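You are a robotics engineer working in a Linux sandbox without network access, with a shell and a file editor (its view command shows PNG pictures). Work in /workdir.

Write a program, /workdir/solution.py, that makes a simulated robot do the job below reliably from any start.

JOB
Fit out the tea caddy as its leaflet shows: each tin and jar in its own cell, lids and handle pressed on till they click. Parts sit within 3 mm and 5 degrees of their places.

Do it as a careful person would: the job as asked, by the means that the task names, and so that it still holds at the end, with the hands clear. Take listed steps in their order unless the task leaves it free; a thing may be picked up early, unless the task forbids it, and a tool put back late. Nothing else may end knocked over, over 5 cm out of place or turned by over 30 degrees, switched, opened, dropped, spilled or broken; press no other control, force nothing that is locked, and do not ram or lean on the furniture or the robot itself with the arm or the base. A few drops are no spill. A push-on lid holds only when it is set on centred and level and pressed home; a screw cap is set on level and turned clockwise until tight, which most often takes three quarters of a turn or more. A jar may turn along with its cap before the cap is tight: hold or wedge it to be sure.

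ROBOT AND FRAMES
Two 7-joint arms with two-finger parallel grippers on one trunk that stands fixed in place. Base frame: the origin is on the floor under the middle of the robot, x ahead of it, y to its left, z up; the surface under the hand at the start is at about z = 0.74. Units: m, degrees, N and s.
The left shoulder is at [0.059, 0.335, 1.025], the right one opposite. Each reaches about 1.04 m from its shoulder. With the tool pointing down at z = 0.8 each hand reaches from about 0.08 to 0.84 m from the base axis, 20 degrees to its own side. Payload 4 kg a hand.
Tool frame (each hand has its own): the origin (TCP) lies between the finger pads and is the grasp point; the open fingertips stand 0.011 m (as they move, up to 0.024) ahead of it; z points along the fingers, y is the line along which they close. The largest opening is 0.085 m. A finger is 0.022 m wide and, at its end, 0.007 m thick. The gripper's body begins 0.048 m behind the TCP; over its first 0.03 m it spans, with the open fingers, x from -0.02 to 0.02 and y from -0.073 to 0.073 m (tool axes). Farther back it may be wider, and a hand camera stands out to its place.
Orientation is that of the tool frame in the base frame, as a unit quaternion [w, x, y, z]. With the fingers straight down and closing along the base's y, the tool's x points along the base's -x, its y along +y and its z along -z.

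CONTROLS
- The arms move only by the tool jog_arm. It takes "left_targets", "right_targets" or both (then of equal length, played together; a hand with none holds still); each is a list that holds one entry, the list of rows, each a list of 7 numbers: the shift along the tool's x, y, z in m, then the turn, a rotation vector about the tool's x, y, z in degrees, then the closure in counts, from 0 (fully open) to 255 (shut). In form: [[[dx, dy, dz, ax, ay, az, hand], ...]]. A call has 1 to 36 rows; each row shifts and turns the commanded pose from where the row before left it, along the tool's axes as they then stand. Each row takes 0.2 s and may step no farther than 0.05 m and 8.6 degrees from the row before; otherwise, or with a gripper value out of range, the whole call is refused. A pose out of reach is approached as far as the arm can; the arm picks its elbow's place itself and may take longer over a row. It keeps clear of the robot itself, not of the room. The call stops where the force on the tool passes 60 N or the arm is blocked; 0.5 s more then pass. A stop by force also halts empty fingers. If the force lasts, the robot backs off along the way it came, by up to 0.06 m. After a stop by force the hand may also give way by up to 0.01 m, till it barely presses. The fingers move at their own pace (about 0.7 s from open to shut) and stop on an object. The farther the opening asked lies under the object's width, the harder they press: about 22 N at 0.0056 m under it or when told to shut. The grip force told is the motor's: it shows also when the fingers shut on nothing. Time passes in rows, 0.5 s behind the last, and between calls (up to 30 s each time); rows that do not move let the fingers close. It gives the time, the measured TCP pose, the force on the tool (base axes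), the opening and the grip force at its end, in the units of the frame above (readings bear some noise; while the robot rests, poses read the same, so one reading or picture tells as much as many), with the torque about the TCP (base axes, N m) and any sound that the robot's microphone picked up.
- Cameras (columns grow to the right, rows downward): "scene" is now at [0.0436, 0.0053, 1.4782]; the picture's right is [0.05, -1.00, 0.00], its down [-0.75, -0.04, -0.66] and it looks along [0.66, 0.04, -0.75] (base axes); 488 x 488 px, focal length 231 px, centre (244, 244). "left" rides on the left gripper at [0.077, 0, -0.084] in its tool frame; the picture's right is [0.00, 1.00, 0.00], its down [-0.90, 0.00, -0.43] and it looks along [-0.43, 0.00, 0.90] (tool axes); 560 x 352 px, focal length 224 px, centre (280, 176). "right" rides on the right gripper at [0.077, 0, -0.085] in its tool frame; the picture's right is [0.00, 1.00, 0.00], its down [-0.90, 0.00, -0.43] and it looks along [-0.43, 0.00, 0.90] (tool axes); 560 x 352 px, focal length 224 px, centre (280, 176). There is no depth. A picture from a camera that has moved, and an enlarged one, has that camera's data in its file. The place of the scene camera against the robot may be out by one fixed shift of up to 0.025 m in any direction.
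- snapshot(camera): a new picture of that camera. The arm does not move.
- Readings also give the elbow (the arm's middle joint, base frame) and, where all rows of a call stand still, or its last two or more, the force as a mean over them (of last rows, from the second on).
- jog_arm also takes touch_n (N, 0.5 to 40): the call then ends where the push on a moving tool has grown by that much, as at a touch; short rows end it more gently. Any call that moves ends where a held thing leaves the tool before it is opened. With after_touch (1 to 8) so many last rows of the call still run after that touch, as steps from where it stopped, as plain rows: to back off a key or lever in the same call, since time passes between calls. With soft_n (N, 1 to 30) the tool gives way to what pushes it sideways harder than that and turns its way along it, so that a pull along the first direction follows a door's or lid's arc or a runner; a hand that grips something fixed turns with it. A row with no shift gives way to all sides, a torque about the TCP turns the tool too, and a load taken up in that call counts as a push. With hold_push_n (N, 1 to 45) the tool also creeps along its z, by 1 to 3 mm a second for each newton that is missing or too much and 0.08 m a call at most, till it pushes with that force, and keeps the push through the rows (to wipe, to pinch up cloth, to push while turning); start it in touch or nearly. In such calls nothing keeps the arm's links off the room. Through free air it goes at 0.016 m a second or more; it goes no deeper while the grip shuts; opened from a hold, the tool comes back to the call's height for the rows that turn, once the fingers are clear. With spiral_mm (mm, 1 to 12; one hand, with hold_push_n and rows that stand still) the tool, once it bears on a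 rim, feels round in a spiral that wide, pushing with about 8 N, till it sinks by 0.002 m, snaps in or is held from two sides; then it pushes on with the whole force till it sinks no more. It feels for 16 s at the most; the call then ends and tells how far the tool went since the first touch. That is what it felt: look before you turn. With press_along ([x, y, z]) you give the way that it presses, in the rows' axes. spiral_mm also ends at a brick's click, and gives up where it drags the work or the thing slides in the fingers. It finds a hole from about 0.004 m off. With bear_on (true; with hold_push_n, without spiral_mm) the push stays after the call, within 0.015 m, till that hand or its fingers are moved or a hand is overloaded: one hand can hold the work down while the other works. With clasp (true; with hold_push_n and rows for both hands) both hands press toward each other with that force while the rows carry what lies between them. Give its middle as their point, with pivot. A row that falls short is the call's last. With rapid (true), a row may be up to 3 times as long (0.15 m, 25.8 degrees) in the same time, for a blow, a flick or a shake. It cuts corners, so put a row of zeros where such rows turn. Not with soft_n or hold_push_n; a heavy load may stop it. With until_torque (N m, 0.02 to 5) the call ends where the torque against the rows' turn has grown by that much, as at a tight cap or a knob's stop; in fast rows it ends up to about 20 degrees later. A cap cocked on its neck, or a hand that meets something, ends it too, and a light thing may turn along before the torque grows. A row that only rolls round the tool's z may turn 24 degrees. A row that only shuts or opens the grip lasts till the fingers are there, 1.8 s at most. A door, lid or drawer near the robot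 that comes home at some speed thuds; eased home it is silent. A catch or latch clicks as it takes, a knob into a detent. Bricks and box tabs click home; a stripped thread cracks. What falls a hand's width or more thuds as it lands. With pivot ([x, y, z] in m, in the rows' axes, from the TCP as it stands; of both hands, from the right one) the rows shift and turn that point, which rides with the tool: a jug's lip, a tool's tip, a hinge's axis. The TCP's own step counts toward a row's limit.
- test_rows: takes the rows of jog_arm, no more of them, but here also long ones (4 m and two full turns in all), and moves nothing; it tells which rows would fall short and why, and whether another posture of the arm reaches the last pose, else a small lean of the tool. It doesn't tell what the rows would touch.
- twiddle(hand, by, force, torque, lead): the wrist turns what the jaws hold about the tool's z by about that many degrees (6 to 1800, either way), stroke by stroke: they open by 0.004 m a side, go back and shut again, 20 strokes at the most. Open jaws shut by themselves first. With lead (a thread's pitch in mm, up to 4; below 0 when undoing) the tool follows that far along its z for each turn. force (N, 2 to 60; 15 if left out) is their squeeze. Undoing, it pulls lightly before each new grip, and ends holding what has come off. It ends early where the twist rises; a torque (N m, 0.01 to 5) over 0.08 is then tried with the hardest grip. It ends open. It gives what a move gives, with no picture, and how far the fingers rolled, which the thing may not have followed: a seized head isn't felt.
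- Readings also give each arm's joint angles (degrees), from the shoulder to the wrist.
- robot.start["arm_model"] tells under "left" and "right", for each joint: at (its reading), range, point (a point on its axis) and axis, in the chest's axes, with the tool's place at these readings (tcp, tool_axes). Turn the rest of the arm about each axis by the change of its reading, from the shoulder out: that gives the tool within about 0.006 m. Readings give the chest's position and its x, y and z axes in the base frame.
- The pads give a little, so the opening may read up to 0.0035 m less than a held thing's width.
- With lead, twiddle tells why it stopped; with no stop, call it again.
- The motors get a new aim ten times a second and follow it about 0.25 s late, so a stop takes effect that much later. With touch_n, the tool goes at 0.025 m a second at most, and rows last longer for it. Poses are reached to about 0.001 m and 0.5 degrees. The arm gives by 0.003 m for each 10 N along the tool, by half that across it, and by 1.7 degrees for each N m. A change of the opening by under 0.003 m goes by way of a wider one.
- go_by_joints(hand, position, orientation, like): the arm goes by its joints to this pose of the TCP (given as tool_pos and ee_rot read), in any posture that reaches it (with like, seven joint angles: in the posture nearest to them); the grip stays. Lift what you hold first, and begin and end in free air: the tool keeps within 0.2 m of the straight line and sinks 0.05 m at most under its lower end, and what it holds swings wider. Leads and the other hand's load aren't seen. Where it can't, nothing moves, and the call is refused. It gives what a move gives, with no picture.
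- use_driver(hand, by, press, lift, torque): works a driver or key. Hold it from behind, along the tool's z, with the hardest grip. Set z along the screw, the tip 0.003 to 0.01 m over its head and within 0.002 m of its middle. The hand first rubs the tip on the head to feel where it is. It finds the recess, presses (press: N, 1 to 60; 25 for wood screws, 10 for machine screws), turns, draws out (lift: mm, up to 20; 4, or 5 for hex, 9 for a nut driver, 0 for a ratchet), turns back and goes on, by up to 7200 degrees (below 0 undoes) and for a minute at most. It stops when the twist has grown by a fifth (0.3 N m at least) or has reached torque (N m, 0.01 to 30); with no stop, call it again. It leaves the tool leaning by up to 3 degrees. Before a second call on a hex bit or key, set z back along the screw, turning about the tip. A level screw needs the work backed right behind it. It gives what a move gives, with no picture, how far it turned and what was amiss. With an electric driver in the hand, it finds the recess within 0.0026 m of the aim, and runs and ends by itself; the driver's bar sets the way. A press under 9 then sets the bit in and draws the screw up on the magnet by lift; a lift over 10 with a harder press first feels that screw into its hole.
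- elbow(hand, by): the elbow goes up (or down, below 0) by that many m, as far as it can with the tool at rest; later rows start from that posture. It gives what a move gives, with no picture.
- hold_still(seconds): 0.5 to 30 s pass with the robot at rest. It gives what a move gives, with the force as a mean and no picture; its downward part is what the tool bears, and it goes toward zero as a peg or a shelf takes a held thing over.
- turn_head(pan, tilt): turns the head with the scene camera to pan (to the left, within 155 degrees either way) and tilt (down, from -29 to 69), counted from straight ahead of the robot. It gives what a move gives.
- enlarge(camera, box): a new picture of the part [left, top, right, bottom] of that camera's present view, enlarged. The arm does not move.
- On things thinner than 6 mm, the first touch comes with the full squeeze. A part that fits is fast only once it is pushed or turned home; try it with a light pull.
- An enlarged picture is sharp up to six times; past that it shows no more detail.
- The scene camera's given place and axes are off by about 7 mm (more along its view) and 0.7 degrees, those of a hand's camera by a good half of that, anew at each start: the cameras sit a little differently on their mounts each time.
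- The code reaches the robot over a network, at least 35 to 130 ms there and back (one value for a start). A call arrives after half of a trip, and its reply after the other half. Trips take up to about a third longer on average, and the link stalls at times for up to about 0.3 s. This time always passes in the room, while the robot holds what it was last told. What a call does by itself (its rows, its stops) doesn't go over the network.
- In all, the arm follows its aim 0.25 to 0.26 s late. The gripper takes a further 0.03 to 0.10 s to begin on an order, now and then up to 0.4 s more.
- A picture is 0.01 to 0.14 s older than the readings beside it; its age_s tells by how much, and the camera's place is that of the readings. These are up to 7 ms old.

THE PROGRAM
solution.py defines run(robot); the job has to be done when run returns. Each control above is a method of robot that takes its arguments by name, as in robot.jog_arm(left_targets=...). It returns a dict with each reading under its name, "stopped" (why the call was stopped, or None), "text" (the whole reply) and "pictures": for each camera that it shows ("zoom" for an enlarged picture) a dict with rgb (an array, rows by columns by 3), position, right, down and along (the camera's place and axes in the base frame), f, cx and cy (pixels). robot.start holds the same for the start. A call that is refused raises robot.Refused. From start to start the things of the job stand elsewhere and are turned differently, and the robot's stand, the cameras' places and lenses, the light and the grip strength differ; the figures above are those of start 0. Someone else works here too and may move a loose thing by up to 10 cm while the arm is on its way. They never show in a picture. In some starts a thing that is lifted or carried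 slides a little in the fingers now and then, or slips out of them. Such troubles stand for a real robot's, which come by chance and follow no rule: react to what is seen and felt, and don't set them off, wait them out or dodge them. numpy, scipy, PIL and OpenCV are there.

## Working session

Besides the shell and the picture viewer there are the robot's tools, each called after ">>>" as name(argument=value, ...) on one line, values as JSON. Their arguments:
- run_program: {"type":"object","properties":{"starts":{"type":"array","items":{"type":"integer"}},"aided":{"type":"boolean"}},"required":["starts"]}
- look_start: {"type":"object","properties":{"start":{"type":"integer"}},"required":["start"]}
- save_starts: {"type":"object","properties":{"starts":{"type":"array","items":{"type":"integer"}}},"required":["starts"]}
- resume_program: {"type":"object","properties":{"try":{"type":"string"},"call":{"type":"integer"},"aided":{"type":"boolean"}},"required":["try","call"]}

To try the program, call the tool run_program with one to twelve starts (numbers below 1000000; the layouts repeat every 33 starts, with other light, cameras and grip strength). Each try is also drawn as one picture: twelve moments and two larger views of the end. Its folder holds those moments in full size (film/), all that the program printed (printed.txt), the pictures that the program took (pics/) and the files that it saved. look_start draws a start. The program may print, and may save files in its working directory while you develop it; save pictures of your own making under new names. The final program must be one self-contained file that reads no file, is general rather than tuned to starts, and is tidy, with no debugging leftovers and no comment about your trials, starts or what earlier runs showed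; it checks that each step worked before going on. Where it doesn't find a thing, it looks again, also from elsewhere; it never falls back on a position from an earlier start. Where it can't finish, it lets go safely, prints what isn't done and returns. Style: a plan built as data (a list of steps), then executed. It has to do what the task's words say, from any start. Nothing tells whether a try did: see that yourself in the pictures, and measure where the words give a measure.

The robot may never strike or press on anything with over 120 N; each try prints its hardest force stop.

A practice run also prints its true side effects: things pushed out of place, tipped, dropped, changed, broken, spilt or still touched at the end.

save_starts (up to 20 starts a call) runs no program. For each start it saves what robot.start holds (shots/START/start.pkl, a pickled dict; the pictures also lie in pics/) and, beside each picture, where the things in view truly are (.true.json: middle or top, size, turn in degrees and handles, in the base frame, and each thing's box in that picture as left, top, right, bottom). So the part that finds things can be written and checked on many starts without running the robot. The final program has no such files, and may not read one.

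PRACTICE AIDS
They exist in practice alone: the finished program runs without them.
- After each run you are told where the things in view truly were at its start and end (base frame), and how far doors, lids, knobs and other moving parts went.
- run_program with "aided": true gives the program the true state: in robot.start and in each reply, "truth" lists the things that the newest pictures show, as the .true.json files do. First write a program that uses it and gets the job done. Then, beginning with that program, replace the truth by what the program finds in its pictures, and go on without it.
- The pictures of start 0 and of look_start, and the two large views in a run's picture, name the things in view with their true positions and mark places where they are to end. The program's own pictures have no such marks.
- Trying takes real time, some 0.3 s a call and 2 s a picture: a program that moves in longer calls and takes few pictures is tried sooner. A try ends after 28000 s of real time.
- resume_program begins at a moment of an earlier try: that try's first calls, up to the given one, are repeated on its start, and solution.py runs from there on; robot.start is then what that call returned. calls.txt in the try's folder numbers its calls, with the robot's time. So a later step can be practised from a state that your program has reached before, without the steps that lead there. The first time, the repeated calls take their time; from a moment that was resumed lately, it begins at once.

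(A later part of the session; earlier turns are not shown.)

```bash
cd /workdir && cat src/70_steps.py; cat dev/rec.py; cat mk.sh res.py st.sh sl.sh tr.py t14.py t10.py t15.py sub.py
```

```text
# ---------------------------------------------------------------- the job

@dataclass(eq=False)
class Step:
    part: str
    place: np.ndarray   # the part's frame in the caddy's
    onto: str = ""      # the tin that a lid goes on

    def __str__(self):
        return f"{self.part} on the {self.onto}" if self.onto else self.part


TEAS, PANTRY = ("black tea", "green tea", "mint tea", "lemon tea"), ("coffee", "cocoa", "sugar", "honey")
COLUMNS, BACK_ROW, FRONT_ROW = (np.arange(4) - 1.5) * CELL_PITCH, CELL_PITCH / 2, -CELL_PITCH / 2
LID_SEAT, HANDLE_SEAT = 0.082, 0.023

PLAN = [
    *(Step("short divider", upright((x, 0, CADDY_FLOOR), 90)) for x in (-CELL_PITCH, 0, CELL_PITCH)),
    Step("long divider", upright((0, 0, CADDY_FLOOR))),
    *(Step(tea, upright((x, BACK_ROW, CADDY_FLOOR))) for tea, x in zip(TEAS, COLUMNS)),
    *(Step("lid", upright((x, BACK_ROW, LID_SEAT)), tea) for tea, x in zip(TEAS, COLUMNS)),
    *(Step(jar, upright((x, FRONT_ROW, CADDY_FLOOR))) for jar, x in zip(PANTRY, COLUMNS)),
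    Step("handle", upright((0, 0, HANDLE_SEAT))),
]
ATTEMPTS = 8                        # at any one step
OFF_PLACE, OFF_LEVEL = 0.002, 2.5   # a part that sits farther off than this is set in again


class Fitter:
    """Carries out the steps."""

    def __init__(self, robot):
        self.rig = Rig(robot)
        self.world = World(self.rig)
        self.planner = Planner(self.world)
        self.done = {}      # the steps that are done, with the part that each has left in the caddy

    def pending(self):
        return [step for step in PLAN if step not in self.done]

    def base(self, step):
        """The thing that the step's part goes into or onto."""
        return next((thing for thing in self.world.seated if thing.name == step.onto), self.world.caddy)

    def goal(self, step):
        goal = self.world.caddy.frame @ step.place
        return shifted(goal, (self.base(step).middle - goal[:3, 3]) * (1, 1, 0)) if step.onto else goal

    def carry_out(self, step):
        arm = self.fetch(step)
        self.insert(arm, step)
        self.inspect(arm)

    def recover(self):
        """Takes the hands up and out of the way, and sees where everything is now."""
        for arm in self.rig.arms:
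            arm.aim = arm.pose
            if arm.held and not self.holds(arm):
                self.world.lost.append(arm.held)
                arm.held = None
                arm.grip(arm.read("grip_width") + 0.007)
            if arm.aim[2, 3] < TABLE + 0.2:
                arm.move(shifted(arm.aim, UP * 0.06), 0.01)
        self.world.search()

    def holds(self, arm):
        return arm.read("grip_width") > 0.5 * HANDLING[arm.held.kind].width

    # ---- picking up

    def fetch(self, step):
        """Gets the step's part into a hand, in a hold that suits its place. Gives that arm."""
        world, planner, goal = self.world, self.planner, self.goal(step)
        for arm in self.rig.arms:
            if arm.held and arm.held.name == step.part and planner.placing(arm, arm.held, goal, arm.hold):
                return arm
            if arm.held:
                self.put_down(arm, planner.relay(arm.held, Grasp(0, arm, arm.hold, arm.pose), goal))
        things = [thing for thing in world.loose if thing.name == step.part]
        if not things:
            raise Trouble(f"no {step.part} is in sight")
        for thing in sorted(things, key=lambda thing: norm(thing.middle - goal[:3, 3])):
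            if planner.choose(thing, (planner.picking, thing.frame), (planner.placing, goal)):
                return self.pick(thing, goal)
        for thing in things:
            grasp = planner.choose(thing, (planner.picking, thing.frame))
            spot = planner.relay(thing, grasp, goal) if grasp else None
            if spot is not None:
                self.put_down(self.pick(thing, spot), spot)
                return self.pick(thing, goal)
        raise Trouble(f"no grip on the {step.part} suits its place")

    def plan_pick(self, thing, goal, arms=None):
        grasp = self.planner.choose(thing, (self.planner.picking, thing.frame), (self.planner.placing, goal), arms=arms)
        if not grasp:
            raise Trouble(f"no grip on the {thing.name} is free")
        return grasp

    def pick(self, thing, goal):
        world, handling = self.world, HANDLING[thing.kind]
        grasp = self.plan_pick(thing, goal)
        arm = grasp.arm
        world.park(arm.other)
        arm.grip(handling.opening)
        world.travel(arm, arm.drawn_in(backed(grasp.tool, 0.11)))
        known = len(world.loose)
        world.check_around(thing.middle, [self.rig.look(arm, [thing.middle], 0.2)], 0.17)
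        if len(world.loose) < known:
            raise Trouble(f"the {world.lost[-1].name} is not where it was")
        grasp = self.plan_pick(thing, goal, [arm])
        relative = inv(thing.frame) @ grasp.tool
        world.travel(arm, backed(grasp.tool, 0.04))
        if world.measure(thing, [self.rig.look(arm, thing.solids.wire)]) is False:
            world.lose(thing)
            raise Trouble(f"the {thing.name} is not where it was")
        tool = thing.frame @ relative
        arm.move(backed(tool, 0.03))
        if arm.feel(tool, 4):
            raise Trouble(f"the fingers met something on their way to the {thing.name}")
        arm.move(tool)
        arm.grip(0)
        if abs(arm.read("grip_width") - handling.width) > 0.003:
            arm.grip(handling.opening)
            arm.move(backed(tool, 0.04), 0.01)
            raise Trouble(f"the fingers did not close on the {thing.name}")
        world.loose.remove(thing)
        arm.held, arm.hold = thing, squared(thing.kind, inv(arm.pose) @ thing.frame)
        for shift in [UP * 0.003] if self.in_cell(thing, goal) else grasp.exit:
            arm.move(shifted(tool, shift), 0.008)
            if not self.holds(arm):
                raise Trouble(f"the {thing.name} slipped out of the hand")
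        return arm

    @staticmethod
    def in_cell(thing, goal):
        return thing.kind in (TIN, LIDDED_TIN, JAR) and norm((thing.frame - goal)[:3, 3]) < 0.008

    # ---- setting down

    def plan_place(self, arm, goal, like=None):
        """The tool's pose for setting the held thing down at the goal; turned as in `like`, if that is given."""
        turns = None if like is None else [bearing((inv(goal) @ like @ arm.hold)[:, 0])]
        if turns and arm.held.flat:
            turns = [180 * round(turns[0] / 180)]
        grasp = self.planner.placing(arm, arm.held, goal, arm.hold, turns)
        if not grasp:
            raise Trouble(f"the {arm.held.name} can't be set down in this hold")
        return grasp.tool

    def check_hold(self, arm):
        pictures = [self.rig.look(arm, arm.held.solids.wire)] + (self.world.view_across(arm) if arm.held.flat else [])
        if self.world.measure_hold(arm, pictures) is False:
            raise Trouble(f"the {arm.held.name} is not seen in the hand")

    def put_down(self, arm, spot):
        """Stands the held thing on a free spot."""
        if spot is None:
            raise Trouble(f"there is no spot for the {arm.held.name}")
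        tool = self.plan_place(arm, spot)
        self.world.travel(arm, shifted(tool, UP * 0.025))
        self.check_hold(arm)
        tool = self.plan_place(arm, spot, tool)
        self.world.travel(arm, shifted(tool, UP * 0.008))
        arm.lower(tool[2, 3] - 0.008, 2)
        self.world.loose.append(arm.held)
        self.release(arm)

    def release(self, arm):
        thing = arm.held
        arm.held = None
        arm.grip(HANDLING[thing.kind].width + 0.007)
        arm.move(shifted(arm.aim, UP * 0.04), 0.008)

    # ---- setting in

    def insert(self, arm, step):
        thing, entry = arm.held, HANDLING[arm.held.kind].entry
        self.rig.sounds.clear()
        if self.in_cell(thing, self.goal(step)):
            home = self.press(arm, self.plan_place(arm, self.goal(step), arm.aim))
        else:
            tool = self.line_up(arm, step, self.plan_place(arm, self.goal(step)), entry + 0.07, bool(step.onto))
            for _ in range(4):
                tool = self.line_up(arm, step, tool, entry + 0.012)
                home = self.enter(arm, tool) and self.press(arm, tool)
                if home:
                    break
                arm.move(shifted(arm.aim, UP * (tool[2, 3] + entry + 0.015 - arm.aim[2, 3])), 0.004)
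        if not home:
            raise Trouble(f"the {thing.name} does not go home")
        if step.onto:
            self.base(step).kind, self.done[step] = LIDDED_TIN, None
        else:
            thing.frame, self.done[step] = self.goal(step), thing
            self.world.seated.append(thing)
        self.release(arm)

    def line_up(self, arm, step, tool, height, check_base=False):
        """Hovers that high over the place and looks. Gives the tool's pose at which the part is home."""
        world = self.world
        world.travel(arm, shifted(tool, UP * height))
        pictures = [self.rig.look(arm, world.caddy.solids.wire)]
        if not world.measure(world.caddy, pictures):
            raise Trouble("the caddy is not where it was")
        if check_base and world.measure(self.base(step), pictures) is False:
            raise Trouble(f"the {step.onto} is not in its cell")
        self.check_hold(arm)
        return self.plan_place(arm, self.goal(step), tool)

    def enter(self, arm, tool):
        """Feels the held part into its opening. Tells whether it is in."""
        entry = HANDLING[arm.held.kind].entry
        guided = tool[2, 3] + min(entry, CADDY_RIM - CADDY_FLOOR) - 0.005
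        for _ in range(2):
            arm.move(shifted(tool, UP * (entry + 0.004)), 0.01)
        while arm.pose[2, 3] > guided and arm.lower(guided - 0.002, 2):
            stuck = arm.pose[2, 3]
            if stuck > guided:
                arm.rummage(0.002)
            if arm.pose[2, 3] > max(guided, stuck - 0.002):
                return False
        return True

    def press(self, arm, tool):
        """Pushes the held part to the end of its way. Tells whether it is home."""
        handling, seat = HANDLING[arm.held.kind], tool[2, 3]
        if arm.held.kind in (TIN, LIDDED_TIN, JAR):
            if arm.pose[2, 3] > seat + 0.006:
                arm.lower(seat + 0.004, 3)
            if arm.pose[2, 3] < seat + 0.006:
                arm.move(shifted(tool, UP * 0.003))
        for force in (handling.force, 1.5 * handling.force):
            arm.lower(seat - 0.015, force)
            if self.rig.clicks() >= handling.clicks > 0 or not handling.clicks and abs(arm.pose[2, 3] - seat) < 0.003:
                return True
        return False

    # ---- checking

    def inspect(self, arm):
        """Measures the parts in the caddy. The steps of those that don't sit well are to be done again."""
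        world = self.world
        pictures = world.view_caddy(arm, 0) or world.view_caddy(arm, 1)
        if not pictures or not world.measure(world.caddy, pictures):
            raise Trouble("the caddy is not where it was")
        hidden = False
        for step, thing in reversed([(step, self.done[step]) for step in PLAN if self.done.get(step)]):
            hidden = hidden or not thing.flat
            if thing.flat and hidden:
                continue
            found = self.measure_seated(thing, pictures)
            if found is False:
                found = self.measure_seated(thing, world.view_caddy(arm, 1))
            off = norm((thing.frame - self.goal(step))[:3, 3]) > OFF_PLACE or lean(thing.frame) > OFF_LEVEL
            if found is False or off:
                print(f"the {step} does not sit well and is set in again")
                del self.done[step]
                world.seated.remove(thing)
                (world.lost if found is False else world.loose).append(thing)
            elif thing.flat:
                thing.frame = self.goal(step)

    def measure_seated(self, thing, pictures):
        if thing.flat:
            return self.world.measure_in_plane(thing, pictures, thing.frame[:3, :3])
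        return self.world.measure(thing, pictures)

    def withdraw(self):
        """Sets down what is still held and takes the hands clear."""
        for arm in self.rig.arms:
            try:
                if arm.held:
                    spots = self.planner.free_spots(arm.held, arm.held.middle)
                    self.put_down(arm, next((spot for spot in spots if self.planner.placing(arm, arm.held, spot, arm.hold)), None))
                self.world.park(arm)
            except Trouble as trouble:
                print(trouble)


def run(robot):
    fitter, attempts, troubled = Fitter(robot), Counter(), False
    while fitter.pending() and attempts[fitter.pending()[0]] < ATTEMPTS:
        step = fitter.pending()[0]
        attempts[step] += 1
        try:
            if not fitter.world.surveyed:
                fitter.world.survey()
            elif troubled:
                fitter.recover()
            troubled = False
            fitter.carry_out(step)
        except Trouble as trouble:
            print(f"{step}: {trouble}")
            troubled = True
    fitter.withdraw()
    print("Not done: " + ", ".join(map(str, fitter.pending())) if fitter.pending() else "The caddy is fitted out.")


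# ---- development wrapper
import pickle, time as _time, os as _os, traceback as _tb, builtins as _b
LOG=open('log.txt','w')
np.set_printoptions(precision=1,suppress=True,linewidth=200)
def log(*a): _b.print(*a,file=LOG,flush=True)
def print(*a): log('PRINT',*a)
class Recorder:
    def __init__(s,robot):
        s.robot=robot; s.start=robot.start; s.Refused=robot.Refused; s.n=0; s.f=open('calls.pkl','wb'); s.dump('start',{},robot.start); s.truth=None; s.t=0
    def dump(s,name,kw,r):
        if isinstance(r,dict):
            r=dict(r); r['pictures']={k:{a:b for a,b in v.items() if a!='rgb'} for k,v in (r.get('pictures') or {}).items()}
        pickle.dump((s.n,name,kw,r),s.f); s.f.flush()
    def __getattr__(s,name):
        def f(**kw):
            s.n+=1
            try: r=getattr(s.robot,name)(**kw)
            except s.Refused as e:
                s.dump(name,kw,str(e)); log(s.n,name,'REFUSED',e); raise
            s.truth=r.get('truth') or s.truth; s.t=r.get('time_s',s.t)
            s.dump(name,kw,r); describe(s.n,name,kw,r); return r
        return f
def describe(n,name,kw,r):
    side='left' if 'left_targets' in kw else 'right' if 'right_targets' in kw else kw.get('hand')
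    extra={k:str(v)[:150] for k,v in r.items() if not k.startswith(('left_','right_','chest','head','time_s','text','pictures','truth','left joints','right joints','stopped','stops')) and v and 'of its own' not in k}
    opt={k:v for k,v in kw.items() if k in('touch_n','hold_push_n','camera','soft_n')}
    if name=='test_rows':
        if any('short' in k for k in extra): log(n,name,extra)
    elif side: log(n,r.get('time_s'),name[:3],side[0],len(kw.get(side+'_targets',[[]])[0]),opt or '',r[side+'_tool_pos'],'F',r[side+'_force'],'w',r[side+'_grip_width'],(r['stopped'] or '')[28:70],extra or '')
    else: log(n,name,opt,extra or '')
REC=None
def vs_truth(t):
    tr=[x for x in (REC.truth or []) if isinstance(x,dict) and (t.name in x['name'])and 'centre' in x]
    if not tr or t.frame is None: return ''
    x=min(tr,key=lambda x:norm(x['centre']-t.middle))
    return f"err {(t.middle-x['centre'])*1000} yaw {0 if t.kind.bands else wrap(2*(bearing(t.frame[:,0])-x['yaw']))/2:.1f} lean {lean(t.frame):.1f}/{x['tilt']}"
_measure=World.measure
def measure(self,thing,pictures,*a,**k):
    f=thing.frame; m=thing.middle; thing.rating=None; r=_measure(self,thing,pictures,*a,**k)
    held=any(arm.held is thing for arm in self.rig.arms)
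    log('   M','held' if held else '',thing.name,r,thing.rating and [round(float(x),2) for x in thing.rating],'d',(thing.middle-m)*1000,turn_vector(thing.frame@inv(f)),vs_truth(thing)); return r
World.measure=measure
_detect=World.detect
def detect(self,*a):
    before=list(self.lost); _detect(self,*a); log('   D',[(t.name,round(float(t.rating),2),(t.middle*1000).round().tolist()) for t in before if t not in self.lost],'lost',[t.name for t in self.lost])
World.detect=detect
KINDS=dict(CADDY=CADDY,HANDLE=HANDLE,TRAY=TRAY,SHORT_DIVIDER=SHORT_DIVIDER,LONG_DIVIDER=LONG_DIVIDER,TIN=TIN,LIDDED_TIN=LIDDED_TIN,JAR=JAR,LID=LID)
def freeze(x):
    if isinstance(x,Thing): return ('T',x.name,next(k for k,v in KINDS.items() if v is x.kind),x.frame)
    if isinstance(x,Solids): return ('S',vars(x))
    return [freeze(y) for y in x] if isinstance(x,list) else x
def thaw(x):
    if isinstance(x,tuple) and x[0]=='T': return Thing(x[1],KINDS[x[2]],x[3])
    if isinstance(x,tuple) and x[0]=='S': return Solids(**x[1])
    return [thaw(y) for y in x] if isinstance(x,list) else x
def save_state(f):
    st=dict(world={k:freeze(v) for k,v in vars(f.world).items() if k!='rig'},cams=[(c.correction,c.white) for c in (f.rig.left.camera,f.rig.right.camera,f.rig.head)],arms=[(a.aim,a.closure,freeze(a.held),a.hold) for a in f.rig.arms],done={PLAN.index(s):t and f.world.seated.index(t) for s,t in f.done.items()})
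    pickle.dump(st,open(f'state{REC.n}.pkl','wb'))
_carry=Fitter.carry_out
def carry(self,step):
    k=[s is step for s in PLAN].index(True); save_state(self); log(f'== STEP {k} {step.part} call {REC.n} t {REC.t} cpu {_time.process_time():.0f}'); return _carry(self,step)
Fitter.carry_out=carry
_ti=Trouble.__init__
def ti(self,*a): log('!! TROUBLE',*a); _ti(self,*a)
Trouble.__init__=ti
_centre=Fitter.inspect
def inspect(self,arm):
    _centre(self,arm); log('   OFF',' '.join(f"{t.name[:5]} {norm((t.frame-self.goal(s))[:3,3])*1000:.1f}" for s,t in self.done.items() if t and not t.flat))
Fitter.inspect=inspect
_press=Fitter.press
def press(self,arm,tool):
    r=_press(self,arm,tool); log('   PRESS',arm.held.name,r,((arm.pose-tool)[:3,3]*1000),self.rig.sounds); return r
Fitter.press=press
_mh=World.measure_hold
def mh(self,arm,pictures):
    r=_mh(self,arm,pictures); log('   HOLD',[p.camera.name for p in pictures]); return r
RESUME=None
_fi=Fitter.__init__
def fi(self,robot):
    if not RESUME: return _fi(self,robot)
    start,now,st=pickle.loads(__import__('base64').b64decode(RESUME)); mine=robot.start
    for v in start['pictures'].values(): v['rgb']=np.zeros(v['shape'],np.uint8)
    robot.start=start; _fi(self,robot); self.rig.readings.update(now); self.rig.readings.update(mine)
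    for k,v in st['world'].items(): setattr(self.world,k,thaw(v))
    self.world.surveyed=True
    for c,(a,b) in zip((self.rig.left.camera,self.rig.right.camera,self.rig.head),st['cams']): c.correction,c.white=a,b
    for a,x in zip(self.rig.arms,st['arms']): a.aim,a.closure,a.held,a.hold=x[0],x[1],thaw(x[2]),x[3]
    self.done={PLAN[k]:None if v is None else self.world.seated[v] for k,v in st['done'].items()}
Fitter.__init__=fi
_run=run
def run(robot):
    global REC
    REC=Recorder(robot); t0=_time.time()
    try: _run(REC)
    except Exception as e: log(_tb.format_exc()); _b.print('EXC',str(e)[:80])
    log('== END',REC.n,REC.t,'cpu',round(_time.process_time()),'real',round(_time.time()-t0))
#!/bin/sh
cd /workdir; cat src/*.py dev/rec.py $@ > solution.py; python -c "import ast;ast.parse(open('solution.py').read())"; python -m pyflakes solution.py 2>/dev/null | head
# res.py RUN CALL : build solution.py for resuming at a saved step
from lib import *
import base64,subprocess
run,n=sys.argv[1],int(sys.argv[2]); c=calls('runs/'+run); st=pickle.load(open(f'runs/{run}/state{n}.pkl','rb'))
base=[l for l in open(f'runs/{run}/solution.py') if l.startswith("RESUME='")]
if base: start,now,_=pickle.loads(base64.b64decode(base[0].split("'")[1]))
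else:
    start=dict(c[0][3]); start.pop('truth',None); now={}
    for k,v in start['pictures'].items(): v['shape']=cv2.imread(f'runs/{run}/pics/000_{k}.png').shape
for _,_,_,r in c[1:n+1]:
    if isinstance(r,dict): now.update({k:v for k,v in r.items() if k.startswith(('left_','right_'))})
open('dev/_res.py','w').write("RESUME='"+base64.b64encode(pickle.dumps((start,now,st))).decode()+"'\n")
subprocess.run(['./mk.sh','dev/_res.py']+sys.argv[3:])
#!/bin/sh
# st.sh runprefix : short status of runs
for d in runs/$1*; do echo "## $d: $(grep -c '== STEP' $d/log.txt) steps, $(grep '== END' $d/log.txt)"; awk '/== STEP/{s=$3} /PRINT|Traceback|Error/{print "  [" s "] " substr($0,1,150)}' $d/log.txt | uniq -c | head -${2:-12}; done
#!/bin/sh
# sl.sh run from to : log lines between steps
awk -v a="== STEP $2 " -v b="== STEP $3 " 'index($0,a){p=1} index($0,b){p=0} p' runs/$1/log.txt | grep -v -E "^[0-9]+ (enlarge|snapshot)" | sed -e 's/: the force on the tool changed by as mu.*/TOUCH/' -e "s/{'touch_n': \([0-9]*\)}/t\1/" -e "s/{'hold_push_n': \([0-9]*\)}/push\1/" -e 's/d)TOUCH/TOUCH/' -e 's/, / /g' -e 's/  */ /g' | cut -c1-${4:-150}
# changes of the true state over a run
from lib import *
c=calls('runs/'+sys.argv[1]); pat=sys.argv[2]; lo,hi=map(int,sys.argv[3:5]); last=None
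for n,name,kw,r in c[lo:hi]:
    if isinstance(r,dict) and r.get('pictures') and r.get('truth'):
        cur=sorted((tuple(x['centre']),x['yaw'],x['tilt']) for x in r['truth'] if pat in x['name'])
        if cur!=last: print(n,cur)
        last=cur
from lib import *
def load(run):
    rig,P=pictures('runs/'+run); f=sorted(glob.glob(f'runs/{run}/state*.pkl'),key=lambda f:int(f.split('state')[1][:-4]))[0]; st=pickle.load(open(f,'rb'))
    for c,(a,b) in zip((rig.left.camera,rig.right.camera,rig.head),st['cams']): c.correction,c.white=a,b
    return rig,P,st
if __name__=='__main__':
  for run,lo,hi in (('015_start2',100,171),('015_start0',110,205),('015_start1',140,200),('015_start3',150,215)):
    rig,P,st=load(run); f0=st['world']['trays'][1][3]
    for n,p in P.items():
        if lo<n<hi:
            t=Thing('t',TRAY,f0)
            if sum(len(x[1]) for x in sights_of(t,[p],Solids()))<20: continue
            nudge(t,[p],slides(.06,.004,range(-30,31,2)),.004); fit([t],[p],STANDING,COARSE)
            if support(t,[p])>.5: print(run,n,((t.frame-f0)[:2,3]*1000).round(1),round(bearing(t.frame[:,0])-bearing(f0[:,0]),1),round(support(t,[p]),2))
from lib import *
import time
rig,_=pictures('runs/013_start7')
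def kind_of(k): return JAR if 'jar' in k else LID if 'lid' in k else TIN
def true_world(s):
    T=truth(s); w=World(rig); v=T['long divider']['centre']; c=T['tea caddy']
    w.caddy=Thing('caddy',CADDY,upright([*c['centre'][:2],.74],c['yaw']))
    h=Thing('handle',HANDLE,upright([v[0]+.041,v[1],.745],90)); w.trays=[Thing('t',TRAY,upright([v[0]-.061,v[1]+d,.74])) for d in (0,-.63)]
    leaf=Thing('l',LEAFLET,upright([v[0]+.214,v[1]-.316,.74])); far,left=v[0]+.274,v[1]+.246
    fence = Solids.box((far, -1, TABLE), (far + 0.1, 1, 1.6)) + Solids.box((0, left, TABLE), (far, left + 0.1, 1.6))
    w.fixtures=join([leaf.solids,RACK.moved(h.frame),fence.only([0,1])]+[t.solids for t in w.trays])
    w.rack=h.frame; w.loose=[Thing(n,k,h.frame@p) for n,k,p in RACK_PLACES]
    for k,x in T.items():
        if 'jar' in k or 'tin' in k: w.loose.append(Thing('lid' if 'lid' in k else k[:-4],kind_of(k),upright([*x['centre'][:2],x['foot_top_z'][0]])))
    return w
X=[-.0885,-.0295,.0295,.0885]
PL=[('short divider',upright((x,0,.01),90)) for x in (-.059,0,.059)]+[('long divider',upright((0,0,.01)))]+[(n,upright((x,.0295,.01))) for n,x in zip(('black tea','green tea','mint tea','lemon tea'),X)]+[('lid',upright((x,.0295,.082))) for x in X]+[(n,upright((x,-.0295,.01))) for n,x in zip(('coffee','cocoa','sugar','honey'),X)]+[('handle',upright((0,0,.023)))]
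def desc(g):
    t=inv(g.hold); return f"{g.arm.side[0].upper()}{np.degrees(np.arcsin(t[0,2])):.0f}"
if __name__=='__main__':
  for s in map(int,sys.argv[1:]):
    w=true_world(s); pl=Planner(w); out=[]; t0=time.time()
    for n,p in PL[:int(os.environ.get('N',99))]:
        goal=w.caddy.frame@p; c=[t for t in w.loose if t.name==n]
        if not c: w.seated.append(Thing(n,LID,goal)); continue
        for t in c:
            g=pl.choose(t,(pl.picking,t.frame),(pl.placing,goal))
            if g: out.append(desc(g)+(f'/{g.cost:.0f}' if g.cost>6 else '')); break
        else:
            t=c[0]; g=pl.choose(t,(pl.picking,t.frame)); q=pl.choose(t,(pl.placing,goal)); sp=g and pl.relay(t,g,goal)
            out.append(f"[{n[:3]} {g and desc(g)}>{q and desc(q)}{sp[:2,3].round(2) if sp is not None else ' NOSPOT'}{round(bearing(sp[:,0])) if sp is not None else ''}]")
        if n=='long divider' and g: out.append(f'(tw{bearing(g.tool[:,1]):.0f} x{inv(g.hold)[0,3]:.2f} e{len(g.exit)})')
        w.loose.remove(t); t.frame=goal; w.seated.append(t)
    print(s,' '.join(out),round(time.time()-t0),flush=True)
from t10 import *
for s in map(int,sys.argv[1:]):
    w=true_world(s); pl=Planner(w)
    for n,p in PL[:3]:
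        t=[t for t in w.loose if t.name==n][0]; w.loose.remove(t); t.frame=w.caddy.frame@p; w.seated.append(t)
    t=[t for t in w.loose if t.name=='long divider'][0]; t0=time.time()
    g=pl.choose(t,(pl.picking,t.frame))
    if not g: print(s,None); continue
    room=w.solids(t); gaps=[gripper(.018).moved(backed(g.tool,l)).gap(room,.02) for l in (0,.01,.02,.03,.04,.06)]+[gripper(.0045).moved(shifted(g.tool,e)).gap(room,.02) for e in (UP*.012,)+g.exit]
    print(s,desc(g),'x',inv(g.hold)[0,3].round(3),'y axis',g.tool[:3,1],(np.array(gaps)*1000).round(1),round(g.cost,1),round(time.time()-t0,1))
def sub(path,old,new,count=1):
    path='/workdir/'+path; s=open(path).read(); assert old in s,(path,old); open(path,'w').write(s.replace(old,new,count))
```

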